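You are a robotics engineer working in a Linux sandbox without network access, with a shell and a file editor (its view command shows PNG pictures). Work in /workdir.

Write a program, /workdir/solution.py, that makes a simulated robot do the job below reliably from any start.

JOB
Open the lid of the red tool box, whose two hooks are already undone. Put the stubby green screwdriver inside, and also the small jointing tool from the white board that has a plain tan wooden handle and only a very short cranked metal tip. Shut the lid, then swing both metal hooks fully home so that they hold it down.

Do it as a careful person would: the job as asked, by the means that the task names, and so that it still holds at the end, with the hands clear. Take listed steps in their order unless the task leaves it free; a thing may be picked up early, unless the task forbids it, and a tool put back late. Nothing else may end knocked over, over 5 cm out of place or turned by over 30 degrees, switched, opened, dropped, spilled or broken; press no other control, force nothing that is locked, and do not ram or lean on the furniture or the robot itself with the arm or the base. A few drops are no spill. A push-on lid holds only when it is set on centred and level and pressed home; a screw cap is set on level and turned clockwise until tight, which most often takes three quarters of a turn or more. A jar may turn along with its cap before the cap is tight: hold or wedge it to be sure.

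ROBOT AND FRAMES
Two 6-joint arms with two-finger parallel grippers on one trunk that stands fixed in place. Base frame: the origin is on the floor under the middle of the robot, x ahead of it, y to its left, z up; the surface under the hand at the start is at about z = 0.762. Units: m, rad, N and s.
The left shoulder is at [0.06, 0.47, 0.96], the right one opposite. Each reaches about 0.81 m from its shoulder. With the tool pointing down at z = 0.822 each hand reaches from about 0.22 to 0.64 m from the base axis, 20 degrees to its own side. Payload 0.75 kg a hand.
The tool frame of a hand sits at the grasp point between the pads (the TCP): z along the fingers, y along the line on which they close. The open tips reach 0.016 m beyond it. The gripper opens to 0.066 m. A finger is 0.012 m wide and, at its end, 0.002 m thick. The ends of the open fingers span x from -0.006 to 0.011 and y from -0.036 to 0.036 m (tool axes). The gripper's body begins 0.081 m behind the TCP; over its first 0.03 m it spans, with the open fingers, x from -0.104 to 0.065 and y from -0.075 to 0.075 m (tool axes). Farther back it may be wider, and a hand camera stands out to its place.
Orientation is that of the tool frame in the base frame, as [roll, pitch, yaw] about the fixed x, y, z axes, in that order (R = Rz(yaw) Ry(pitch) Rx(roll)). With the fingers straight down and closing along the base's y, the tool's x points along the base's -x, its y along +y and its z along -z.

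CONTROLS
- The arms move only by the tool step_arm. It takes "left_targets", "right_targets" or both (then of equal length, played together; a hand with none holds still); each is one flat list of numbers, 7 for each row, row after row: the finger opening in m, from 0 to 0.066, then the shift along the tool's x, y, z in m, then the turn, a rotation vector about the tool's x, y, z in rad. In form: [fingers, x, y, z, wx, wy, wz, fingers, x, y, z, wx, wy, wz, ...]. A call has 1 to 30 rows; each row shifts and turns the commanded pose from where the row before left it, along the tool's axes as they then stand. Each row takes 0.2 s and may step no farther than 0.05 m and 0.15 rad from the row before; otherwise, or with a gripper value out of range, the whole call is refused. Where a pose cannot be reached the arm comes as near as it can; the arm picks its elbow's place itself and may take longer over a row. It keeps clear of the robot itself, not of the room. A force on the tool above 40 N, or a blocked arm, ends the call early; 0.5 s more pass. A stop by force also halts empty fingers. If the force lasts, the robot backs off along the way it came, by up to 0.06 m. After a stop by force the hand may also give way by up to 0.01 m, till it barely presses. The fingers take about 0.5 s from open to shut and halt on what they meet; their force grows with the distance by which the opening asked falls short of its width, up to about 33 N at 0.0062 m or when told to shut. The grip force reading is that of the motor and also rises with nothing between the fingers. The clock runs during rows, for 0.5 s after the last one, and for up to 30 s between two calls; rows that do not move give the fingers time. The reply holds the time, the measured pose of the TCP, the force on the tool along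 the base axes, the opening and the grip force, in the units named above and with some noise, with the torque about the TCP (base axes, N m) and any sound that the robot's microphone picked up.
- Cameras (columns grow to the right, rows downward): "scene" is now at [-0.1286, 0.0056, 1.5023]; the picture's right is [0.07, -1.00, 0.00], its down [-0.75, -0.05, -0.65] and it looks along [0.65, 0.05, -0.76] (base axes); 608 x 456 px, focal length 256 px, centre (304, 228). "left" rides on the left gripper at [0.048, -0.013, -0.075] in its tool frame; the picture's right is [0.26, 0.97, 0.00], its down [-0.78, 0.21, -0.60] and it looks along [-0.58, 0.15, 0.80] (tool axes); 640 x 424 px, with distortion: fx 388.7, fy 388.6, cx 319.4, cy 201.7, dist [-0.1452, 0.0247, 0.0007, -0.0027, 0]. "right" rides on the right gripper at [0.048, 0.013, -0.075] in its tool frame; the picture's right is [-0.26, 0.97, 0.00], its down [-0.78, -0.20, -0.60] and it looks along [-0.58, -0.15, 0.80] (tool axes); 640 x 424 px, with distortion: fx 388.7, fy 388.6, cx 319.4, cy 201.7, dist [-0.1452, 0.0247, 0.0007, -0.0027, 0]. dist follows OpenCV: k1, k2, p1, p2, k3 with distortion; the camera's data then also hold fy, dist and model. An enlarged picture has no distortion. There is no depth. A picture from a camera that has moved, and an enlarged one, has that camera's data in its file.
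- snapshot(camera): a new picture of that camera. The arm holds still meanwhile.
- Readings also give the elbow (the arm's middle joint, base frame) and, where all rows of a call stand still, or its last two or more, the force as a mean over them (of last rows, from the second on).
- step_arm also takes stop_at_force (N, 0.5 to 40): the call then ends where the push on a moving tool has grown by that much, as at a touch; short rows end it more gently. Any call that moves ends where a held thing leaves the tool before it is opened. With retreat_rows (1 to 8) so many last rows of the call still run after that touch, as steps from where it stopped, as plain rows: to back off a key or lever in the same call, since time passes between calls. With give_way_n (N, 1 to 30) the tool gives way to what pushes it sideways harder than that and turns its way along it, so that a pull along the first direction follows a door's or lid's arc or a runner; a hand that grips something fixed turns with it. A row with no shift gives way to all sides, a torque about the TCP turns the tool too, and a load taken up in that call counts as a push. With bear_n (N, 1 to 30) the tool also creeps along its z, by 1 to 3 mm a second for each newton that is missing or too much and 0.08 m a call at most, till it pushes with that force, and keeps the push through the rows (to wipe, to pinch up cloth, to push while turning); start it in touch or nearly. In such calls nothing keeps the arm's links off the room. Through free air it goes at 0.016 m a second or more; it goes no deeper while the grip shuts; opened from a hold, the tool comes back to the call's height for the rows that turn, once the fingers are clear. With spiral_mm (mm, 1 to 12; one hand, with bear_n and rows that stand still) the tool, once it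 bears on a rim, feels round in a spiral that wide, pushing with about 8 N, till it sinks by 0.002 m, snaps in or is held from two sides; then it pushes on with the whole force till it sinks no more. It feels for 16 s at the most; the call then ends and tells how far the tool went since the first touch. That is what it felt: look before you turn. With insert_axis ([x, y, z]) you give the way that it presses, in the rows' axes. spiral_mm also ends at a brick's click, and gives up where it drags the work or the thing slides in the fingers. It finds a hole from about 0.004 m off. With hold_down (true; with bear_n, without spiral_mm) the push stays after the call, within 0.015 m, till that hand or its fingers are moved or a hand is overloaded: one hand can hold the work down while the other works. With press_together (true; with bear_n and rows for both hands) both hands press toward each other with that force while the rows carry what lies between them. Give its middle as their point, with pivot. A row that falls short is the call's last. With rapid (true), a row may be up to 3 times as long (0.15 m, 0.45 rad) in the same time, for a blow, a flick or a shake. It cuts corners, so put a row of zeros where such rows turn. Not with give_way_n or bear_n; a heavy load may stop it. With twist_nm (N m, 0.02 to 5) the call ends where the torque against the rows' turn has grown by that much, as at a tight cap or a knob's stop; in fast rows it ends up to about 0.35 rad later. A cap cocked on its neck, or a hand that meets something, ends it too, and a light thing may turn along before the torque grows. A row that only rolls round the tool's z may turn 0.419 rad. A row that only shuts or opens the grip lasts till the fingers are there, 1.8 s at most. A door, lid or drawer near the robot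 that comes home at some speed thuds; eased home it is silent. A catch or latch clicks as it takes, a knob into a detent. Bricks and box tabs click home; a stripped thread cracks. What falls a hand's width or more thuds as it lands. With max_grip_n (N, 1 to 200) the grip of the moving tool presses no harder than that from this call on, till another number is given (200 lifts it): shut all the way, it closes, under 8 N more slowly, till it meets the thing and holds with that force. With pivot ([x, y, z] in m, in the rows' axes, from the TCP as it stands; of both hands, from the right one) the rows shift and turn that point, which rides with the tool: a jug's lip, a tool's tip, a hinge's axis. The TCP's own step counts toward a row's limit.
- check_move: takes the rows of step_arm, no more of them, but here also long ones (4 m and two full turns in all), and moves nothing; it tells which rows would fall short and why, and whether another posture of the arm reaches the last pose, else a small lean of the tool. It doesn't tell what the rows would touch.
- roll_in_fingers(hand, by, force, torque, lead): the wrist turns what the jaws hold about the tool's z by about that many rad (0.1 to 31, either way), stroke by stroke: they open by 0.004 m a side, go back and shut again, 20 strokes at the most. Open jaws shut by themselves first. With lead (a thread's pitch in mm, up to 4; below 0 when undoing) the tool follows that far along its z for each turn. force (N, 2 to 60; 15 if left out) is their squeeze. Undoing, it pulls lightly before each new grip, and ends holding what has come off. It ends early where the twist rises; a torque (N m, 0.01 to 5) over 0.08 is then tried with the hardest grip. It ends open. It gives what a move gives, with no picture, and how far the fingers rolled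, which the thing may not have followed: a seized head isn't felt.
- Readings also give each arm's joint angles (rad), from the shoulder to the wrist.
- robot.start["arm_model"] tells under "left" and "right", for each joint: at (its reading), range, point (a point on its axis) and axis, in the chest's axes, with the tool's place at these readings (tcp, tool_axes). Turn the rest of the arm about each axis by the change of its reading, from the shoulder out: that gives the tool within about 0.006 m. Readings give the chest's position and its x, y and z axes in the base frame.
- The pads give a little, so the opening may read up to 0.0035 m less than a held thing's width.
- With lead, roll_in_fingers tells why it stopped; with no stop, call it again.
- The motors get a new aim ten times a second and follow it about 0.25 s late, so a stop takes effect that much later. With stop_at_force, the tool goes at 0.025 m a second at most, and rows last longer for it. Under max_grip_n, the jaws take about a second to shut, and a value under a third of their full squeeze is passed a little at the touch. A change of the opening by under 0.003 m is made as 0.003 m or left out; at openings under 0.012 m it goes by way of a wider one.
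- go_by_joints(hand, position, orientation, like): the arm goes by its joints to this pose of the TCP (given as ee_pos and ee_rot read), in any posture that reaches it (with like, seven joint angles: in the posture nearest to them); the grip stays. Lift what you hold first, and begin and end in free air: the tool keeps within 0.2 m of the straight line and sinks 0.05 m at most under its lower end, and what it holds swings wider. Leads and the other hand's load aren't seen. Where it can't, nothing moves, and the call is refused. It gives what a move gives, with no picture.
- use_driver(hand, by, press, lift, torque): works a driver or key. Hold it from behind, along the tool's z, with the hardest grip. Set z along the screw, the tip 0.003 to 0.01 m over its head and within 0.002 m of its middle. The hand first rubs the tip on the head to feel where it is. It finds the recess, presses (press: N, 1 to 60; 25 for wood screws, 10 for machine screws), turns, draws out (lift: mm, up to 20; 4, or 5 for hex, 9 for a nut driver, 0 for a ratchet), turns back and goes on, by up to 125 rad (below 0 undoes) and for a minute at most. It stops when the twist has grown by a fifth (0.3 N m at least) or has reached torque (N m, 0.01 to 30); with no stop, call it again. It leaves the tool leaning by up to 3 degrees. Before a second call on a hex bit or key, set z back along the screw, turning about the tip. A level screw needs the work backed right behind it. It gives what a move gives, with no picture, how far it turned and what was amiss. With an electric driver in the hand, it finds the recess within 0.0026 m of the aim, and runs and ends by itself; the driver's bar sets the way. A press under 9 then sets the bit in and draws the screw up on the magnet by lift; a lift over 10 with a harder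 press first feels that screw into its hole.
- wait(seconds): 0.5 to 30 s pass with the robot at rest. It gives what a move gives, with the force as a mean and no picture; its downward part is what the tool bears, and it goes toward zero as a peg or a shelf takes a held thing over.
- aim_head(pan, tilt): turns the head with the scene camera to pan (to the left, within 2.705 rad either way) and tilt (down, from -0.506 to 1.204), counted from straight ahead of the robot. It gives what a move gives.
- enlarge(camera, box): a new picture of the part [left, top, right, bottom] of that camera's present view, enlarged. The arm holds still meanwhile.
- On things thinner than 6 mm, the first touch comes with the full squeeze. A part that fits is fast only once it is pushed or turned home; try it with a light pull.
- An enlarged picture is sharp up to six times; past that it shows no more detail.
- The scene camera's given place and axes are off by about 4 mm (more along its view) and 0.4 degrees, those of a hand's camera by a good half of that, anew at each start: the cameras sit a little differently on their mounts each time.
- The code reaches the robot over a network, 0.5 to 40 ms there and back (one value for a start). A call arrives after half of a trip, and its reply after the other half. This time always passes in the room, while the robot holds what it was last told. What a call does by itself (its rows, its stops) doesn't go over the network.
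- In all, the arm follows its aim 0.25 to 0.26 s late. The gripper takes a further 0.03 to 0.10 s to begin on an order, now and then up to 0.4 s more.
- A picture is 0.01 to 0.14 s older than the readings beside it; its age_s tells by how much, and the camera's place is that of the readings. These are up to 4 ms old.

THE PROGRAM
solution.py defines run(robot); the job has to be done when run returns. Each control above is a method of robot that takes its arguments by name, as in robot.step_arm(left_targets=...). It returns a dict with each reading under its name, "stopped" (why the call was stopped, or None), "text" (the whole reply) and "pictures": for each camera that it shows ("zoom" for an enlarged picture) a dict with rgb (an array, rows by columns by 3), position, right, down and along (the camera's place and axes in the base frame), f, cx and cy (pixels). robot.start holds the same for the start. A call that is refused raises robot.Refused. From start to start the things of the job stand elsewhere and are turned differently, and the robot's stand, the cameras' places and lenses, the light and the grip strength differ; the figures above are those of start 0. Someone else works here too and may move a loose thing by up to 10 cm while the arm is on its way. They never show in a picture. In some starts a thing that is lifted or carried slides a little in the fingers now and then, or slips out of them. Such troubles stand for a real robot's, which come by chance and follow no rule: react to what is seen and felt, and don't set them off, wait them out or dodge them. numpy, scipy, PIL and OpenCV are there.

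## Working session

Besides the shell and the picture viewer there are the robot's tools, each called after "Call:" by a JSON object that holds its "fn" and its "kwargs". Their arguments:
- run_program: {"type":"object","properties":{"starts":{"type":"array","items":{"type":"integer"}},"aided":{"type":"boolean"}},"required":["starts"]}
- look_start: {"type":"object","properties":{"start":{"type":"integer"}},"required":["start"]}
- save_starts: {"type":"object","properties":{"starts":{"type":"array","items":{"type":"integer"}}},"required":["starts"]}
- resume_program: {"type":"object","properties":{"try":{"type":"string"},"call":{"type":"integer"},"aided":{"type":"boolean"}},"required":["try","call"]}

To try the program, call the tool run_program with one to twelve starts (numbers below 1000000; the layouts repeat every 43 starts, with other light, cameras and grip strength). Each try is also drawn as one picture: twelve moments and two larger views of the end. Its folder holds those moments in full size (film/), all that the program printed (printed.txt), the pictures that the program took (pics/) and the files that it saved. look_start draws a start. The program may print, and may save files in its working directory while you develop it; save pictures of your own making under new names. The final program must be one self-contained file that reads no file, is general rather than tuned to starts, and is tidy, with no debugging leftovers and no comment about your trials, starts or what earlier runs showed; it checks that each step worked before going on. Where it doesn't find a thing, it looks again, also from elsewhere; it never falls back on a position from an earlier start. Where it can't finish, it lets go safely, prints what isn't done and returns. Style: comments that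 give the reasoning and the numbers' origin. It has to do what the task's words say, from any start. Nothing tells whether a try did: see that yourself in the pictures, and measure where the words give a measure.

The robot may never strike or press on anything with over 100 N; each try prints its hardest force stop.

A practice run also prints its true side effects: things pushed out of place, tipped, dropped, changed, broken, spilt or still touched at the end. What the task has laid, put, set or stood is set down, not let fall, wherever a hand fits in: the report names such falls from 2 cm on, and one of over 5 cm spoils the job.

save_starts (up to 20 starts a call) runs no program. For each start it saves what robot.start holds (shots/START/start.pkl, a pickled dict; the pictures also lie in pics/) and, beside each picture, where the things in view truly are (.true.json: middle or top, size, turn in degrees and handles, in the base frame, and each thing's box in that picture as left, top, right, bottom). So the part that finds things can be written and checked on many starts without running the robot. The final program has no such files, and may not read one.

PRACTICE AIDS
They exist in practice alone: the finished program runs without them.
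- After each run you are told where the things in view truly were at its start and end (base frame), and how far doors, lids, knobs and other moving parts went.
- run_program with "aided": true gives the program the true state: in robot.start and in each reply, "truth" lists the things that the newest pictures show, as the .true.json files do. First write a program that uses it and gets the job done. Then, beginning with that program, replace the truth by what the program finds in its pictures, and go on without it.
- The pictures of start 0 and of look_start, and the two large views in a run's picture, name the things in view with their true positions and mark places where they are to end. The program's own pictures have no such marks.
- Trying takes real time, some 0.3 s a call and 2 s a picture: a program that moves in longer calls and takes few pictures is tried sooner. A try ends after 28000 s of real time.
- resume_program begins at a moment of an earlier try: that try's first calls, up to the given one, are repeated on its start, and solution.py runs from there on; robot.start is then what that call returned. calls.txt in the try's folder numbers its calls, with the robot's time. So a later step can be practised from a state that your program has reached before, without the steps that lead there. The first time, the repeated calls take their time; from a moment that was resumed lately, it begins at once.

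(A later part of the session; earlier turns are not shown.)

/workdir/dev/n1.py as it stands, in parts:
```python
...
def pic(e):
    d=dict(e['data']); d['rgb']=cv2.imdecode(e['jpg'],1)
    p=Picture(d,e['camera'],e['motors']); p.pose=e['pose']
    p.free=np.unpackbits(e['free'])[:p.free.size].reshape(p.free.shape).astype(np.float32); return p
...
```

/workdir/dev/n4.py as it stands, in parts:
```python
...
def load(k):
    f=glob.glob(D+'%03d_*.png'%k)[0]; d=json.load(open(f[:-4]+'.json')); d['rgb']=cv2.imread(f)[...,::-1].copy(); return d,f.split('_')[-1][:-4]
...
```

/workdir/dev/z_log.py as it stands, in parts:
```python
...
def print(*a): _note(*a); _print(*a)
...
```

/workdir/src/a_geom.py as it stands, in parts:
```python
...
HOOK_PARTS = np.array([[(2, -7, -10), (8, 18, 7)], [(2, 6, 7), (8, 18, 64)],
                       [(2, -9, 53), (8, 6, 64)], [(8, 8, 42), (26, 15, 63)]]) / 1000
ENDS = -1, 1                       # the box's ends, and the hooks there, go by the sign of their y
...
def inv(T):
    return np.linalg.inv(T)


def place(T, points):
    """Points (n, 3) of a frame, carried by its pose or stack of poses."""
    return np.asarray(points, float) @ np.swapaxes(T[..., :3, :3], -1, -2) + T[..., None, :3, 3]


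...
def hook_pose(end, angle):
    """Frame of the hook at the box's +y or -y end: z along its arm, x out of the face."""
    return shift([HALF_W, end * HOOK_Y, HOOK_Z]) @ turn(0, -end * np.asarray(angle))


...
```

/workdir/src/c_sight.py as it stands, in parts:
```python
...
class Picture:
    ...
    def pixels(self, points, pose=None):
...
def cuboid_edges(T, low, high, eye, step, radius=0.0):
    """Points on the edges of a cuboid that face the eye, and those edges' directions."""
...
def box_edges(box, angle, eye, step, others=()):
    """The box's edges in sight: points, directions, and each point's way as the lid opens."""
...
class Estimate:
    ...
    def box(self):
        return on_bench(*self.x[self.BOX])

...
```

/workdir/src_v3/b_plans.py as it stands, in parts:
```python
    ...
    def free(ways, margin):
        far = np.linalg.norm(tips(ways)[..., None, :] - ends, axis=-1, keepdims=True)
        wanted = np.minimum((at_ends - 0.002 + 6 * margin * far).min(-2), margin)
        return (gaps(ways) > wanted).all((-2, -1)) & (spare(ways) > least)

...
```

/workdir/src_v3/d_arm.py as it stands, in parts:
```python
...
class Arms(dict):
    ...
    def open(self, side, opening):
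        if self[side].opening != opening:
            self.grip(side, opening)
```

Call:
{"fn": "run_program", "kwargs": {"starts": [780,794,795,799,784,778,797,774,813,787,810,776], "aided": true}}

```text
start 780: the program ran to its end; ended at 507 s after 204 calls; force stops 0; side effects: none; picture: runs/062_start780/film.png
truly, at the start (base frame, m): tool box lid middle [0.415, -0.211, 0.915], turned to -0.0 degrees (shut 0.0, open 105.0); stubby screwdriver middle [0.43, 0.16, 0.939], turned -90.0 degrees; tool box middle [0.415, -0.211, 0.822], turned 127.0 degrees; short jointer middle [0.724, -0.483, 0.792], turned 67.0 degrees; lid middle [0.43, 0.16, 0.921], turned -90.0 degrees
truly, at the end (base frame, m): tool box lid middle [0.396, -0.206, 0.915], turned to -0.0 degrees (shut 0.0, open 105.0); tool box middle [0.395, -0.206, 0.822], turned 108.0 degrees; right tool box hook middle [0.458, -0.059, 0.888], turned to 3.4 degrees (shut 0.0, open 80.0); left tool box hook middle [0.531, -0.288, 0.889], turned to 0.0 degrees (shut 0.0, open 80.0)
truly, parts that move: tool box lid turns from 0 (shut) to 105 (open) degrees: -0 at the start, -0 to 105 on the way, -0 at the end; left tool box hook turns from 0 (shut) to 80 (open) degrees: 50.2 at the start, -0 to 52 on the way, 0 at the end; right tool box hook turns from 0 (shut) to 80 (open) degrees: 50.4 at the start, 2.7 to 52.3 on the way, 3.4 at the end; safety drawer slides from 0 (shut) to 330 (open) mm: 0 at the start, 0 to 0 on the way, 0 at the end; fixings drawer slides from 0 (shut) to 330 (open) mm: 0 at the start, 0 to 0 on the way, 0 at the end
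Both tools are in the box, the lid is shut and both hooks are home. The box stands 2.0 cm from its place.

start 794: the program ran to its end; ended at 535 s after 222 calls; force stops 0; side effects: none; picture: runs/062_start794/film.png
truly, at the start (base frame, m): tool box lid middle [0.446, -0.123, 0.915], turned to -0.0 degrees (shut 0.0, open 105.0); stubby screwdriver middle [0.48, 0.21, 0.939], turned -90.0 degrees; tool box middle [0.446, -0.123, 0.822], turned 103.0 degrees; short jointer middle [0.774, -0.433, 0.792], turned 67.0 degrees; lid middle [0.48, 0.21, 0.921], turned -90.0 degrees; emulsion tin middle [0.48, 0.21, 0.84], turned -90.0 degrees
truly, at the end (base frame, m): tool box lid middle [0.431, -0.147, 0.915], turned to -0.0 degrees (shut 0.0, open 105.0); tool box middle [0.431, -0.147, 0.822], turned 101.0 degrees; right tool box hook middle [0.51, -0.01, 0.889], turned to 0.0 degrees (shut 0.0, open 80.0); left tool box hook middle [0.557, -0.243, 0.889], turned to 0.0 degrees (shut 0.0, open 80.0)
truly, parts that move: tool box lid turns from 0 (shut) to 105 (open) degrees: -0 at the start, -0 to 105 on the way, -0 at the end; right tool box hook turns from 0 (shut) to 80 (open) degrees: 50.3 at the start, 0 to 51.9 on the way, 0 at the end; safety drawer slides from 0 (shut) to 330 (open) mm: 0 at the start, 0 to 0 on the way, 0 at the end; left tool box hook turns from 0 (shut) to 80 (open) degrees: 50.6 at the start, -0 to 51.8 on the way, 0 at the end; fixings drawer slides from 0 (shut) to 330 (open) mm: 0 at the start, 0 to 0 on the way, 0 at the end
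Trying again, as a hook is not fully home.
Both tools are in the box, the lid is shut and both hooks are home. The box stands 3.1 cm from its place.

start 795: the program ran to its end; ended at 528 s after 221 calls; force stops 0; side effects: none; picture: runs/062_start795/film.png
truly, at the start (base frame, m): tool box lid middle [0.412, -0.232, 0.915], turned to -0.0 degrees (shut 0.0, open 105.0); stubby screwdriver middle [0.38, 0.11, 0.939], turned -90.0 degrees; tool box middle [0.412, -0.232, 0.822], turned 69.0 degrees; short jointer middle [0.674, -0.533, 0.792], turned 67.0 degrees; left tool box hook middle [0.459, -0.402, 0.869], turned to 50.3 degrees (shut 0.0, open 80.0); lid middle [0.38, 0.11, 0.921], turned -90.0 degrees; tan rag middle [0.563, -0.313, 0.765], its own corners [[0.588, -0.222, 0.769], [0.509, -0.344, 0.763], [0.59, -0.402, 0.767], [0.51, -0.282, 0.763]], 62% lying open; plasterboard offcut middle [0.635, 0.628, 0.768], turned -90.0 degrees; plywood spot board middle [0.36, 0.76, 0.773], turned -90.0 degrees
truly, at the end (base frame, m): tool box lid middle [0.394, -0.233, 0.915], turned to -0.0 degrees (shut 0.0, open 105.0); tool box middle [0.393, -0.233, 0.822], turned 92.0 degrees; right tool box hook middle [0.494, -0.111, 0.889], turned to 0.0 degrees (shut 0.0, open 80.0); left tool box hook middle [0.501, -0.349, 0.889], turned to 0.0 degrees (shut 0.0, open 80.0); plywood spot board middle [0.36, 0.76, 0.773], turned -90.0 degrees
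truly, parts that move: tool box lid turns from 0 (shut) to 105 (open) degrees: -0 at the start, -0 to 105 on the way, -0 at the end; left tool box hook turns from 0 (shut) to 80 (open) degrees: 50.3 at the start, -0 to 51.7 on the way, 0 at the end; right tool box hook turns from 0 (shut) to 80 (open) degrees: 50.5 at the start, -0 to 51.8 on the way, 0 at the end
Trying again, as a hook is not fully home.
Both tools are in the box, the lid is shut and both hooks are home. The box stands 2.0 cm from its place.

start 799: the program ran to its end; ended at 532 s after 224 calls; force stops 0; side effects: none; picture: runs/062_start799/film.png
truly, at the start (base frame, m): tool box lid middle [0.445, -0.15, 0.915], turned to -0.0 degrees (shut 0.0, open 105.0); stubby screwdriver middle [0.38, 0.21, 0.939], turned -90.0 degrees; tool box middle [0.445, -0.15, 0.822], turned 80.0 degrees; short jointer middle [0.674, -0.433, 0.792], turned 67.0 degrees; lid middle [0.38, 0.21, 0.921], turned -90.0 degrees; emulsion tin middle [0.38, 0.21, 0.84], turned -90.0 degrees
truly, at the end (base frame, m): tool box lid middle [0.425, -0.151, 0.915], turned to -0.0 degrees (shut 0.0, open 105.0); tool box middle [0.425, -0.151, 0.822], turned 97.0 degrees; right tool box hook middle [0.513, -0.02, 0.889], turned to 0.0 degrees (shut 0.0, open 80.0); left tool box hook middle [0.544, -0.256, 0.889], turned to 0.0 degrees (shut 0.0, open 80.0); lid middle [0.38, 0.21, 0.921], turned -90.0 degrees
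truly, parts that move: tool box lid turns from 0 (shut) to 105 (open) degrees: -0 at the start, -0 to 105 on the way, -0 at the end; right tool box hook turns from 0 (shut) to 80 (open) degrees: 50.1 at the start, -0 to 52.2 on the way, 0 at the end; left tool box hook turns from 0 (shut) to 80 (open) degrees: 50.1 at the start, -0 to 52.3 on the way, 0 at the end; safety drawer slides from 0 (shut) to 330 (open) mm: 0 at the start, 0 to 0 on the way, 0 at the end
Both tools are in the box, the lid is shut and both hooks are home. The box stands 2.4 cm from its place.

start 784: the program ran to its end; ended at 586 s after 236 calls; force stops 0; side effects: none; picture: runs/062_start784/film.png
truly, at the start (base frame, m): tool box lid middle [0.376, 0.058, 0.915], turned to -0.0 degrees (shut 0.0, open 105.0); stubby screwdriver middle [0.38, 0.36, 0.939], turned -90.0 degrees; tool box middle [0.376, 0.058, 0.822], turned 51.0 degrees; short jointer middle [0.674, -0.283, 0.792], turned 67.0 degrees; lid middle [0.38, 0.36, 0.921], turned -90.0 degrees; emulsion tin middle [0.38, 0.36, 0.84], turned -90.0 degrees
truly, at the end (base frame, m): tool box lid middle [0.377, 0.059, 0.915], turned to -0.0 degrees (shut 0.0, open 105.0); tool box middle [0.376, 0.059, 0.822], turned 74.0 degrees; right tool box hook middle [0.509, 0.145, 0.889], turned to 0.0 degrees (shut 0.0, open 80.0); left tool box hook middle [0.444, -0.084, 0.889], turned to 0.0 degrees (shut 0.0, open 80.0); lid middle [0.379, 0.361, 0.921], turned -91.0 degrees; emulsion tin middle [0.379, 0.361, 0.84], turned -91.0 degrees
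truly, parts that move: tool box lid turns from 0 (shut) to 105 (open) degrees: -0 at the start, -0 to 105 on the way, -0 at the end; right tool box hook turns from 0 (shut) to 80 (open) degrees: 50.3 at the start, -0 to 53 on the way, 0 at the end; left tool box hook turns from 0 (shut) to 80 (open) degrees: 50.3 at the start, -0 to 52.2 on the way, 0 at the end
Trying again, as the jointer is not where it was.
Both tools are in the box, the lid is shut and both hooks are home. The box stands 0.5 cm from its place.

start 778: the program ran to its end; ended at 486 s after 217 calls; force stops 0; side effects: none; picture: runs/062_start778/film.png
truly, at the start (base frame, m): tool box lid middle [0.388, -0.139, 0.915], turned to -0.0 degrees (shut 0.0, open 105.0); stubby screwdriver middle [0.38, 0.21, 0.939], turned -90.0 degrees; tool box middle [0.388, -0.139, 0.822], turned 69.0 degrees; short jointer middle [0.674, -0.433, 0.792], turned 67.0 degrees; left tool box hook middle [0.433, -0.31, 0.869], turned to 50.3 degrees (shut 0.0, open 80.0); lid middle [0.38, 0.21, 0.921], turned -90.0 degrees; emulsion tin middle [0.38, 0.21, 0.84], turned -90.0 degrees; tan rag middle [0.563, -0.214, 0.765], its own corners [[0.588, -0.122, 0.769], [0.509, -0.244, 0.763], [0.59, -0.302, 0.767], [0.51, -0.182, 0.763]], 62% lying open
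truly, at the end (base frame, m): tool box lid middle [0.382, -0.144, 0.915], turned to -0.0 degrees (shut 0.0, open 105.0); tool box middle [0.381, -0.144, 0.822], turned 85.0 degrees; right tool box hook middle [0.495, -0.034, 0.889], turned to 0.0 degrees (shut 0.0, open 80.0); left tool box hook middle [0.476, -0.271, 0.889], turned to 0.0 degrees (shut 0.0, open 80.0); lid middle [0.38, 0.21, 0.921], turned -90.0 degrees
truly, parts that move: tool box lid turns from 0 (shut) to 105 (open) degrees: -0 at the start, -0 to 105 on the way, -0 at the end; left tool box hook turns from 0 (shut) to 80 (open) degrees: 50.3 at the start, -0 to 52.1 on the way, 0 at the end; right tool box hook turns from 0 (shut) to 80 (open) degrees: 50.3 at the start, -0 to 52.1 on the way, 0 at the end
Both tools are in the box, the lid is shut and both hooks are home. The box stands 0.7 cm from its place.

start 797: the program ran to its end; ended at 553 s after 247 calls; force stops 0; side effects: none; picture: runs/062_start797/film.png
truly, at the start (base frame, m): tool box lid middle [0.366, -0.136, 0.915], turned to -0.0 degrees (shut 0.0, open 105.0); stubby screwdriver middle [0.38, 0.21, 0.939], turned -90.0 degrees; tool box middle [0.366, -0.136, 0.822], turned 69.0 degrees; short jointer middle [0.674, -0.433, 0.792], turned 67.0 degrees; left tool box hook middle [0.411, -0.307, 0.869], turned to 50.3 degrees (shut 0.0, open 80.0); lid middle [0.38, 0.21, 0.921], turned -90.0 degrees; emulsion tin middle [0.38, 0.21, 0.84], turned -90.0 degrees
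truly, at the end (base frame, m): tool box lid middle [0.342, -0.133, 0.915], turned to -0.0 degrees (shut 0.0, open 105.0); tool box middle [0.342, -0.133, 0.822], turned 79.0 degrees; right tool box hook middle [0.466, -0.036, 0.889], turned to 0.0 degrees (shut 0.0, open 80.0); left tool box hook middle [0.422, -0.27, 0.889], turned to 0.0 degrees (shut 0.0, open 80.0); lid middle [0.38, 0.21, 0.921], turned -90.0 degrees
truly, parts that move: tool box lid turns from 0 (shut) to 105 (open) degrees: -0 at the start, -0 to 105 on the way, -0 at the end; left tool box hook turns from 0 (shut) to 80 (open) degrees: 50.3 at the start, -0 to 52.1 on the way, 0 at the end; right tool box hook turns from 0 (shut) to 80 (open) degrees: 50.3 at the start, -0 to 52.2 on the way, 0 at the end
Trying again, as stopped in row 5 (left hand): the held thing left the tool; the commanded pose is now the measured one.
Both tools are in the box, the lid is shut and both hooks are home. The box stands 2.6 cm from its place.

start 774: the program ran to its end; ended at 482 s after 215 calls; force stops 0; side effects: none; picture: runs/062_start774/film.png
truly, at the start (base frame, m): tool box lid middle [0.407, 0.034, 0.915], turned to -0.0 degrees (shut 0.0, open 105.0); stubby screwdriver middle [0.38, 0.41, 0.939], turned -90.0 degrees; tool box middle [0.407, 0.034, 0.822], turned 73.0 degrees; short jointer middle [0.674, -0.233, 0.792], turned 67.0 degrees; lid middle [0.38, 0.41, 0.921], turned -90.0 degrees; emulsion tin middle [0.38, 0.41, 0.84], turned -90.0 degrees
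truly, at the end (base frame, m): tool box lid middle [0.41, 0.037, 0.915], turned to -0.0 degrees (shut 0.0, open 105.0); tool box middle [0.409, 0.037, 0.822], turned 79.0 degrees; right tool box hook middle [0.534, 0.134, 0.889], turned to 0.0 degrees (shut 0.0, open 80.0); left tool box hook middle [0.489, -0.1, 0.889], turned to 0.0 degrees (shut 0.0, open 80.0); lid middle [0.38, 0.41, 0.921], turned -90.0 degrees; emulsion tin middle [0.38, 0.41, 0.84], turned -90.0 degrees
truly, parts that move: tool box lid turns from 0 (shut) to 105 (open) degrees: -0 at the start, -0 to 105 on the way, -0 at the end; left tool box hook turns from 0 (shut) to 80 (open) degrees: 50.3 at the start, -0 to 51.9 on the way, 0 at the end; right tool box hook turns from 0 (shut) to 80 (open) degrees: 50.5 at the start, -0 to 52 on the way, 0 at the end
Both tools are in the box, the lid is shut and both hooks are home. The box stands 0.5 cm from its place.

start 813: the program ran to its end; ended at 484 s after 194 calls; force stops 0; side effects: none; picture: runs/062_start813/film.png
truly, at the start (base frame, m): tool box lid middle [0.413, -0.161, 0.915], turned to -0.0 degrees (shut 0.0, open 105.0); stubby screwdriver middle [0.38, 0.26, 0.939], turned -90.0 degrees; tool box middle [0.413, -0.161, 0.822], turned 110.0 degrees; short jointer middle [0.674, -0.383, 0.792], turned 67.0 degrees; lid middle [0.38, 0.26, 0.921], turned -90.0 degrees; emulsion tin middle [0.38, 0.26, 0.84], turned -90.0 degrees
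truly, at the end (base frame, m): tool box lid middle [0.412, -0.162, 0.915], turned to -0.0 degrees (shut 0.0, open 105.0); tool box middle [0.412, -0.162, 0.822], turned 110.0 degrees; right tool box hook middle [0.469, -0.015, 0.889], turned to 0.1 degrees (shut 0.0, open 80.0); left tool box hook middle [0.551, -0.238, 0.889], turned to 0.0 degrees (shut 0.0, open 80.0); lid middle [0.38, 0.26, 0.921], turned -90.0 degrees
truly, parts that move: tool box lid turns from 0 (shut) to 105 (open) degrees: -0 at the start, -0 to 105 on the way, -0 at the end; right tool box hook turns from 0 (shut) to 80 (open) degrees: 50.4 at the start, -0 to 52.3 on the way, 0.1 at the end; left tool box hook turns from 0 (shut) to 80 (open) degrees: 50.1 at the start, -0 to 52.4 on the way, 0 at the end
Both tools are in the box, the lid is shut and both hooks are home. The box stands 0.5 cm from its place.

start 787: the program ran to its end; ended at 487 s after 199 calls; force stops 0; side effects: none; picture: runs/062_start787/film.png
truly, at the start (base frame, m): tool box lid middle [0.443, -0.073, 0.915], turned to -0.0 degrees (shut 0.0, open 105.0); stubby screwdriver middle [0.38, 0.31, 0.939], turned -90.0 degrees; tool box middle [0.443, -0.073, 0.822], turned 85.0 degrees; short jointer middle [0.674, -0.333, 0.792], turned 67.0 degrees; lid middle [0.38, 0.31, 0.921], turned -90.0 degrees; emulsion tin middle [0.38, 0.31, 0.84], turned -90.0 degrees
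truly, at the end (base frame, m): tool box lid middle [0.444, -0.062, 0.915], turned to -0.0 degrees (shut 0.0, open 105.0); tool box middle [0.444, -0.062, 0.822], turned 89.0 degrees; right tool box hook middle [0.55, 0.056, 0.89], turned to 0.0 degrees (shut 0.0, open 80.0); left tool box hook middle [0.546, -0.182, 0.89], turned to 0.0 degrees (shut 0.0, open 80.0); lid middle [0.38, 0.31, 0.921], turned -90.0 degrees; emulsion tin middle [0.38, 0.31, 0.84], turned -90.0 degrees
truly, parts that move: tool box lid turns from 0 (shut) to 105 (open) degrees: -0 at the start, -0 to 105 on the way, -0 at the end; right tool box hook turns from 0 (shut) to 80 (open) degrees: 50 at the start, -0 to 51.7 on the way, 0 at the end; left tool box hook turns from 0 (shut) to 80 (open) degrees: 50.4 at the start, -0 to 51.7 on the way, 0 at the end
Both tools are in the box, the lid is shut and both hooks are home. The box stands 1.1 cm from its place.

start 810: the program ran to its end; ended at 428 s after 190 calls; force stops 0; side effects: none; picture: runs/062_start810/film.png
truly, at the start (base frame, m): tool box lid middle [0.36, 0.052, 0.915], turned to -0.0 degrees (shut 0.0, open 105.0); stubby screwdriver middle [0.38, 0.41, 0.939], turned -90.0 degrees; tool box middle [0.36, 0.052, 0.822], turned 73.0 degrees; short jointer middle [0.674, -0.233, 0.792], turned 67.0 degrees; left tool box hook middle [0.417, -0.115, 0.869], turned to 50.3 degrees (shut 0.0, open 80.0); lid middle [0.38, 0.41, 0.921], turned -90.0 degrees; emulsion tin middle [0.38, 0.41, 0.84], turned -90.0 degrees
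truly, at the end (base frame, m): tool box lid middle [0.359, 0.057, 0.915], turned to -0.0 degrees (shut 0.0, open 105.0); tool box middle [0.359, 0.057, 0.822], turned 73.0 degrees; right tool box hook middle [0.493, 0.141, 0.889], turned to 0.0 degrees (shut 0.0, open 80.0); left tool box hook middle [0.424, -0.087, 0.889], turned to 0.0 degrees (shut 0.0, open 80.0); lid middle [0.38, 0.41, 0.921], turned -90.0 degrees; emulsion tin middle [0.38, 0.41, 0.84], turned -90.0 degrees
truly, parts that move: tool box lid turns from 0 (shut) to 105 (open) degrees: -0 at the start, -0 to 105 on the way, -0 at the end; left tool box hook turns from 0 (shut) to 80 (open) degrees: 50.3 at the start, -0 to 51.8 on the way, 0 at the end; right tool box hook turns from 0 (shut) to 80 (open) degrees: 50.3 at the start, -0 to 51.9 on the way, 0 at the end; safety drawer slides from 0 (shut) to 330 (open) mm: 0 at the start, 0 to 0 on the way, 0 at the end
Both tools are in the box, the lid is shut and both hooks are home. The box stands 0.5 cm from its place.

start 776: the program ran to its end; ended at 428 s after 188 calls; force stops 0; side effects: none; picture: runs/062_start776/film.png
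truly, at the start (base frame, m): tool box lid middle [0.448, 0.042, 0.916], turned to -0.0 degrees (shut 0.0, open 105.0); stubby screwdriver middle [0.38, 0.41, 0.939], turned -90.0 degrees; tool box middle [0.449, 0.042, 0.822], turned -89.0 degrees; short jointer middle [0.674, -0.233, 0.792], turned 67.0 degrees; right tool box hook middle [0.347, -0.103, 0.869], turned to 50.2 degrees (shut 0.0, open 80.0); left tool box hook middle [0.341, 0.183, 0.869], turned to 50.9 degrees (shut 0.0, open 80.0); lid middle [0.38, 0.41, 0.921], turned -90.0 degrees; emulsion tin middle [0.38, 0.41, 0.84], turned -90.0 degrees
truly, at the end (base frame, m): tool box lid middle [0.452, 0.042, 0.916], turned to -0.0 degrees (shut 0.0, open 105.0); tool box middle [0.453, 0.042, 0.823], turned -88.0 degrees; right tool box hook middle [0.352, -0.081, 0.889], turned to 0.0 degrees (shut 0.0, open 80.0); left tool box hook middle [0.345, 0.157, 0.889], turned to 0.0 degrees (shut 0.0, open 80.0); lid middle [0.38, 0.41, 0.921], turned -90.0 degrees; emulsion tin middle [0.38, 0.41, 0.84], turned -90.0 degrees
truly, parts that move: tool box lid turns from 0 (shut) to 105 (open) degrees: -0 at the start, -0 to 105 on the way, -0 at the end; right tool box hook turns from 0 (shut) to 80 (open) degrees: 50.2 at the start, -0 to 52.3 on the way, 0 at the end; left tool box hook turns from 0 (shut) to 80 (open) degrees: 50.9 at the start, -0 to 52.8 on the way, 0 at the end
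Both tools are in the box, the lid is shut and both hooks are home. The box stands 0.6 cm from its place.
```

```bash
cd /workdir; for d in runs/062_*; do echo "$(basename $d) L$(( ${d##*start} % 43 ))"; grep "hook pressed\|\] hook -\?1 \|front" $d/notes.txt | sed 's/\([0-9]\.[0-9][0-9]\)[0-9]*/\1/g'; done; tail -32 runs/062_start780/trace.txt
```

```text
062_start774 L0
[7] front [(0.21, 0.17, 60), (0.14, 0.09, 39)]
[190] hook pressed [2.60 2.30 2.46]
[194] hook -1 0.52 0.14 0 [0.0, 52.0]
[207] hook pressed [ 2.17  0.82 -2.15]
[211] hook 1 0.45 0.09 -1 [0.0, 0.0]
062_start776 L2
[7] front [(0.61, 0.27, 52), (0.57, 0.22, 52)]
[167] hook pressed [ 0.41  5.08 -0.92]
[171] hook -1 0.67 0.13 0 [52.3, 0.0]
[182] hook pressed [ 1.66 -5.77 -1.16]
[186] hook 1 0.58 0.2 0 [0.0, 0.0]
062_start778 L4
[7] front [(0.19, 0.16, 67), (0.13, 0.08, 90)]
[192] hook pressed [ 1.09  1.10 -0.05 ]
[196] hook -1 0.53 0.11 1 [0.0, 52.1]
[209] hook pressed [ 2.27 -0.82  0.39]
[213] hook 1 0.52 0.16 -1 [0.0, 0.0]
062_start780 L6
[7] front [(0.21, 0.14, -7), (0.28, 0.18, -10)]
[177] hook pressed [ 1.80 -1.00 -1.47 ]
[181] hook -1 0.46 0.11 0 [0.0, 52.3]
[195] hook pressed [-3.66  -8.09  2.80]
[199] hook 1 0.4 0.11 -5 [0.0, 3.4]
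062_start784 L10
[7] front [(0.25, 0.19, 19), (0.25, 0.17, 89)]
[211] hook pressed [ 1.75  2.82 -0.92]
[215] hook -1 0.51 0.14 1 [53.0, 0.0]
[228] hook pressed [2.58 1.27 1.79]
[232] hook 1 0.55 0.18 0 [0.0, 0.0]
062_start787 L13
[7] front [(0.18, 0.14, 48), (0.13, 0.09, 26)]
[174] hook pressed [3.54 0.56 1.22]
[178] hook -1 0.44 0.13 1 [51.7, 0.0]
[191] hook pressed [ 0.41 -2.76  4.40]
[195] hook 1 0.52 0.15 -1 [0.0, 0.0]
062_start794 L20
[7] front [(0.17, 0.12, 41), (0.13, 0.1, 79)]
[176] hook pressed [ 2.76 -3.27 -1.24]
[180] hook -1 0.48 0.21 0 [51.9, 0.0]
[192] hook pressed [-5.04 -8.82   5.07]
[196] hook 1 0.47 -0.2 10 [10.1, 0.0]
[199] hook 1 0.98 -0.5 9 [10.1, 0.0]
[202] hook 1 1.46 -0.7 10 [10.1, 0.0]
[214] hook pressed [-0.56 -7.71  0.61]
[218] hook 1 0.55 0.25 0 [0.0, 0.0]
062_start795 L21
[7] front [(0.16, 0.13, 65), (0.15, 0.1, 24)]
[173] hook pressed [ 2.41 -0.18 -0.77]
[177] hook -1 0.58 0.13 0 [0.0, 51.8]
[190] hook pressed [ 3.86  -3.58   3.15]
[194] hook 1 0.5 -0.03 4 [0.0, 3.7]
[197] hook 1 1.14 -0.06 4 [0.0, 3.7]
[200] hook 1 1.59 -0.07 4 [0.0, 3.7]
[212] hook pressed [ 1.50 -2.48 -1.17 ]
[216] hook 1 0.44 0.08 0 [0.0, 0.0]
062_start797 L23
[7] front [(0.16, 0.14, 44), (0.11, 0.07, 32)]
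[220] hook pressed [ 2.18  2.62  -1.21]
[224] hook -1 0.53 0.18 1 [0.0, 52.2]
[239] hook pressed [5.20 1.57 0.54]
[243] hook 1 0.56 0.16 0 [0.0, 0.0]
062_start799 L25
[7] front [(0.16, 0.12, 44), (0.11, 0.08, 26)]
[200] hook pressed [ 0.03  2.35 -0.73]
[204] hook -1 0.44 0.12 0 [52.2, 0.0]
[216] hook pressed [ 1.96 -2.71 -0.19 ]
[220] hook 1 0.49 0.13 -1 [0.0, 0.0]
062_start810 L36
[7] front [(0.21, 0.18, 89), (0.16, 0.11, 31)]
[165] hook pressed [-0.18   3.83 -1.41]
[169] hook -1 0.5 0.1 0 [0.0, 51.9]
[182] hook pressed [-0.85  1.42 -0.08]
[186] hook 1 0.56 0.18 0 [0.0, 0.0]
062_start813 L39
[7] front [(0.17, 0.12, 63), (0.15, 0.1, 36)]
[170] hook pressed [ 0.76  -1.71 -0.63]
[174] hook -1 0.41 0.08 0 [52.3, 0.0]
[186] hook pressed [-1.62 -4.64 -5.21]
[190] hook 1 0.54 0.14 1 [0.1, 0.0]
148 take_handle 1 r [ 274.5 -546.4 1162.2] box [ 393 -193  822] 109.0 lid 105.0 F 3 [51.1, 51.3]
150 take_handle 16 r [ 249.2 -466.8 1077.6] box [ 393 -193  822] 109.0 lid 105.0 F 12 [51.1, 51.3]
151 take_handle 15 r [ 161.1 -300.8  957.1] box [ 393 -193  822] 109.0 lid 105.0 F 10 [51.1, 51.3]
153 take_handle 8 r [ 200.3 -290.6  961.4] box [ 393 -193  822] 109.0 lid 105.0 F 18 [51.1, 51.3]
154 take_handle 6 r [ 229.6 -287.5  964.7] box [ 393 -193  822] 109.0 lid 105.0 F 18 [51.1, 51.3]
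155 take_handle 1 r [ 231.1 -288.   965. ] box [ 393 -193  822] 109.0 lid 104.7 F 5 [51.1, 51.4]
156 take_handle 30 r [ 251.1 -284.3  980.7] box [ 393 -193  822] 109.0 lid 92.1 F 15 [51.3, 51.5]
157 take_handle 30 r [ 274.3 -277.4  991.6] box [ 393 -193  822] 109.0 lid 78.4 F 13 [51.4, 51.6]
158 take_handle 30 r [ 298.3 -268.6  997.9] box [ 393 -193  822] 109.0 lid 64.7 F 12 [51.5, 51.7]
159 take_handle 30 r [ 320.8 -258.6  998.1] box [ 393 -193  822] 109.0 lid 51.5 F 12 [51.6, 51.9]
160 take_handle 30 r [ 355.3 -242.3  989.4] box [ 393 -193  822] 109.0 lid 31.3 F 14 [51.8, 52.0]
161 take_handle 29 r [ 393.3 -225.9  962.6] box [ 393 -193  822] 109.0 lid 6.2 F 18 [51.9, 52.1]
162 take_handle 29 r [ 400.7 -222.8  953.6] box [ 393 -193  822] 109.0 lid -0.0 F 22 [52.0, 52.2]
163 take_handle 1 r [ 400.9 -222.8  953.7] box [ 393 -193  822] 109.0 lid -0.0 F 16 [52.0, 52.2]
164 take_handle 5 r [ 407.8 -205.3 1024.3] box [ 393 -193  822] 109.0 lid -0.0 F 25 [52.0, 52.2]
169 shut_hook 1 r [ 275.1 -545.6 1160.7] box [ 393 -193  822] 109.0 lid -0.0 F 6 [52.0, 52.2]
171 shut_hook 28 r [ 568.4 -353.8  939.5] box [ 393 -193  822] 109.0 lid -0.0 F 26 [52.0, 52.2]
173 shut_hook 3 r [ 565.7 -334.8  923.5] box [ 393 -193  822] 109.0 lid -0.0 F 30 [52.0, 52.2]
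174 shut_hook 5 r [ 558.  -309.2  901.7] box [ 393 -193  822] 109.0 lid -0.0 F 28 [52.0, 52.2]
175 shut_hook 7 r [ 546.3 -281.8  938.3] box [ 393 -193  822] 109.0 lid -0.0 F 22 [16.8, 52.2]
176 shut_hook 3 r [ 544.6 -273.9  948.9] box [ 393 -193  822] 109.0 lid -0.0 F 26 [5.4, 52.3]
177 shut_hook 3 r [ 544.8 -268.1  948.5] box [ 393 -193  822] 109.0 lid -0.0 F 29 [-0.0, 52.3]
178 shut_hook 7 r [ 570.3 -351.5  942.2] box [ 393 -193  822] 109.0 lid -0.0 F 14 [0.0, 52.3]
187 shut_hook 29 l [440.1  10.3 938.2] box [ 393 -193  822] 109.0 lid -0.0 F 24 [0.0, 52.3]
189 shut_hook 3 l [444.2  -2.8 918.2] box [ 393 -193  822] 109.0 lid -0.0 F 25 [0.0, 52.3]
190 shut_hook 5 l [446.1 -17.2 888.9] box [ 393 -193  822] 109.0 lid -0.0 F 33 [0.0, 52.3]
191 shut_hook 3 l [447.8 -18.3 888.6] box [ 394 -194  822] 109.0 lid -0.0 F 34 [0.0, 52.3]
192 shut_hook 3 l [446.5 -18.4 885. ] box [ 394 -195  822] 109.0 lid -0.0 F 5 [0.0, 52.3]
193 shut_hook 8 l [453.1 -43.9 927. ] box [ 395 -206  822] 108.0 lid -0.0 F 21 [0.0, 31.7]
194 shut_hook 3 l [451.1 -55.3 937.3] box [ 395 -206  822] 108.0 lid -0.0 F 8 [0.0, 17.5]
195 shut_hook 3 l [454.3 -68.5 943.1] box [ 395 -206  822] 108.0 lid -0.0 F 28 [0.0, 2.7]
196 shut_hook 6 l [442.6   6.9 940.8] box [ 395 -206  822] 108.0 lid -0.0 F 27 [0.0, 3.4]
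```

```bash
cd /workdir && grep -n "" runs/062_start780/notes.txt | tail -28 | cut -c1-160; cd dev; cat > n14.py <<'EOF'
from n1 import *
ims=[]
for name,call in [a.split(':') for a in sys.argv[1:]]:
    L=pickle.load(open(f'/workdir/runs/{name}/log.pkl','rb')); e=[e for e in L if e['call']==int(call)][0]
    p=pic(e); box=e['box']; k=1.5
    im=p.rgb*(0.6+0.4*p.free[...,None]); im=cv2.resize(np.uint8(255*(im/255.)**0.7)[...,::-1],None,fx=k,fy=k,interpolation=cv2.INTER_CUBIC)
    P=box_edges(box,0,p.eye,0.006)[0]
    for u in p.pixels(P): cv2.circle(im,tuple(((u+0.5)*k-0.5).round().astype(int)),1,(0,255,255),-1)
    for end in ENDS:
        P=np.concatenate([cuboid_edges(box@hook_pose(end,0),*q,p.eye,0.003)[0] for q in HOOK_PARTS*[1,end,1]])
        for u in p.pixels(P): cv2.circle(im,tuple(((u+0.5)*k-0.5).round().astype(int)),0,(0,255,0),-1)
    ims.append(im); print(name,call,e['motors'].round(2), place(inv(box),[p.eye]).round(3))
while len(ims)%2: ims.append(0*ims[0])
cv2.imwrite('/tmp/x.png',np.vstack([np.hstack(ims[i:i+2]) for i in range(0,len(ims),2)]))
EOF
python n14.py 062_start780:199 062_start780:188 051_start479:191 048_start479:192; sed -n '/^class Estimate/,$p' ../src/c_sight.py | sed -n '30,140p'
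```

```text
121:[173] force 30
122:[174]   settle 1 1.0
123:[177] hook pressed [ 1.801 -1.009 -1.47 ]
124:[178] > check_hook -1
125:[181]   learn 1 True 0 box [ 0.396 -0.195] 19.9 (array([ 3.4, -1.7]), 'lid', -0.0)
126:[181] hook -1 0.46 0.11 0 [0.0, 52.3]
127:[181] > survey
128:[184] tin 0.82046103 [0.429 0.159]
129:[184] lid [1.05 0.76]
130:[185]   learn 0 True 0 box [ 0.398 -0.194] 19.9 (array([ 4.5, -0.7]), 'lid', -0.0)
131:[185] > shut_hook 1
132:[188]   learn -1 True 0 box [ 0.398 -0.194] 19.8 (array([ 4.8, -0.8]), 'lid', -0.0)
133:[190] force 33
134:[191] force 34
135:[192]   settle -1 1.1
136:[193]   truth stubby screwdriver [0.385, -0.173, 0.782] -> [0.387, -0.184, 0.782] -74.0
137:[193]   truth tool box [0.394, -0.195, 0.822] -> [0.395, -0.206, 0.822] 108.0
138:[193]   truth short jointer [0.42, -0.291, 0.778] -> [0.419, -0.302, 0.778] -69.0
139:[195] hook pressed [-3.66  -8.097  2.806]
140:[196] > check_hook 1
141:[199]   learn -1 True 0 box [ 0.401 -0.199] 18.7 (array([6.1, 7.4]), 'lid', -0.0)
142:[199] hook 1 0.4 0.11 -5 [0.0, 3.4]
143:[199] > survey
144:[203] tin 0.81978023 [0.43  0.159]
145:[203] lid [1.05 0.75]
146:[204]   learn 0 True 0 box [ 0.4   -0.206] 18.3 (array([ 5.4, -0.1]), 'lid', -0.0)
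147:[204] Both tools are in the box, the lid is shut and both hooks are home. The box stands 2.0 cm from its place.
148:[204] cpu 294
062_start780 199 [ 0.83  0.55  1.25 -0.02  0.56 -2.53] [[0.189 0.204 0.29 ]]
062_start780 188 [ 0.82  0.63  1.09  0.22  1.04 -2.12] [[0.174 0.219 0.241]]
051_start479 191 [0.32 0.56 1.04 0.18 1.23 2.69] [[ 0.188 -0.133  0.306]]
048_start479 192 [0.3  0.91 0.34 0.2  1.74 2.77] [[ 0.203 -0.14   0.308]]

    def set_box(self, box, spread):
        self.x[self.BOX] = *box[:2, 3], yaw_of(box)
        self.P[self.BOX] = self.P[:, self.BOX] = 0
        self.loosen_box(spread)

    def set_lid(self, angle, spread=0):
        self.x[self.LID] = angle
        self.P[self.LID] = self.P[:, self.LID] = 0
        self.P[self.LID, self.LID] = spread ** 2

    def loosen_box(self, spread):
        """The box may have slid by about so much, at its middle and at its ends."""
        self.P[self.BOX, self.BOX] += np.diag([spread, spread, spread / HALF_L]) ** 2

    def camera(self, picture, x=None):
        x, side = self.x if x is None else x, picture.camera
        pose = picture.given @ nudge(x[self.MOUNT[side]])
        if side == HEAD:
            return pose
        true = tool_pose(side, picture.motors + x[self.JOINTS[side]])
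        return true @ inv(tool_pose(side, picture.motors)) @ pose

    def learn(self, picture, others):
        """Fits the box's edges in a picture and takes that in.  Tells whether they fitted."""
        def seen_from(x):
            return inv(on_bench(*x[self.BOX])) @ self.camera(picture, x)

        back = inv(seen_from(self.x))
        H = np.array([[*twist(seen_from(self.x + d) @ back), d[self.LID]]
                      for d in 1e-6 * np.eye(len(self.x))]).T / 1e-6
        # An arm's offsets drift a little with posture and load.  They may also be five times as
        # far from what is believed, but then some 20 more points have to lie on edges.
        drift = np.zeros(len(self.x))
        if picture.camera != HEAD:
            drift[self.JOINTS[picture.camera]] = 0.002, 0.0015, 0.002, 0.005, 0.004, 0.007
        fits = []
        for times, doubt in ((1, 0), (5, 15)):
            P = self.P + np.diag(times * drift) ** 2
            S = H @ P @ H.T + np.diag([0.0005] * 3 + [0.001] * 4) ** 2
            for start in np.zeros(7), *self.random.normal(size=(3, 7)):
                fit = self.fit(picture, others, S, start)
                fits += [(fit[0] - doubt, *fit[1:], P, S)] if fit else []
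        if fits:
            _, change, left, P, S = best_first(fits)[0]
            gain = P @ H.T @ inv(S)
            self.x += gain @ change
            self.P = P - gain @ (S - left) @ gain.T
        picture.pose = self.camera(picture)
        return bool(fits)

    def fit(self, picture, others, S, z):
        """How the camera's pose in the box's frame and the lid's angle differ from what is
        expected, as (score, difference, covariance), or None.

        S is the prior covariance.  z counts in its standard deviations and is searched from here.
        """
        box, given, root = self.box, self.camera(picture), np.linalg.cholesky(S)

        def posed(z):
            return box @ nudge(root[:6] @ z) @ inv(box) @ given

        for reach in (None, 10, 4, 3):
            picture.pose = posed(z)
            step = 4 * max(np.linalg.norm(picture.eye - box[:3, 3]) - 0.1, 0.15) / picture.focal[0]
            edges = box_edges(box, self.lid + root[6] @ z, picture.eye, step, others)
            shown = picture.shows(edges[0])
            if shown.sum() < 30:
                return None
            points, ways, swing = (part[shown] for part in edges)
            uv, normal = picture.normals(points, ways)
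            J = np.array([((picture.pixels(points + root[6] @ d * swing, posed(z + d)) - uv)
                           * normal).sum(1) for d in 1e-3 * np.eye(7)]).T / 1e-3
            span = reach or int(np.clip(3 * np.linalg.norm(J, axis=1).max(), 8, 80))
            strength = edge_profiles(picture, uv, normal, span)
            if reach is None:
                z = self.search(strength, J, z)
                continue
            # The strongest edge near each point, to a fraction of a pixel.
            at = np.argmax(strength - 0.1 * np.linspace(-1, 1, 2 * span + 1) ** 2, 1)
            rows, inner = np.arange(len(at)), np.clip(at, 1, 2 * span - 1)
            a, b, c = (strength[rows, inner + k] for k in (-1, 0, 1))
            good = (at == inner) & (b > 0.35)
            off = inner - span + np.clip(0.5 * (a - c) / (a - 2 * b + c - 1e-9), -1, 1)
            change = np.zeros(7)
            for scale in np.geomspace(span / 2, 1, 8):
                agree = good / (1 + ((off - J @ change) / scale) ** 2) ** 2
                # Neighbouring points err alike, so each counts as if it were 3 px uncertain.
                A = J.T @ (agree[:, None] * J) / 9 + np.eye(7)
                change = np.linalg.solve(A, J.T @ (agree * off) / 9 - z)
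            z = z + change
        if (agree > 0.3).mean() < 0.4 or np.linalg.norm(z) > 7:
            return None
        return (agree * b - 0.15).sum() - z @ z, root @ z, root @ inv(A) @ root.T

    def search(self, strength, J, z):
        """Random search around z, narrowing in rounds, for what puts most points on edges."""
        span, steps = strength.shape[1] // 2, self.random.normal(size=(6000, 7))
        for width, spread in ((9, 0.3), (7, 0.2), (5, 0.1), (3, 0.05), (3, 0.03), (1, 0)):
            table = np.pad(maximum_filter1d(strength, width, axis=1), ((0, 0), (1, 1)),
                           constant_values=0.25)
            at = np.clip(np.rint(steps @ J.T).astype(int) + span + 1, 0, 2 * span + 2)
            score = table[np.arange(len(J)), at].sum(1) - ((z + steps) ** 2).sum(1)
            best = steps[np.argsort(-score)[:30]]
            steps = np.r_[best, self.random.normal(np.repeat(best, 40, 0), spread)]
        return z + best[0]


def edge_profiles(picture, uv, normal, span):
    """Edge strength, 0 to 1, at each pixel within span across the given edge points."""
    line = uv[:, None] + normal[:, None] * np.arange(-span - 1, span + 2)[:, None]
```

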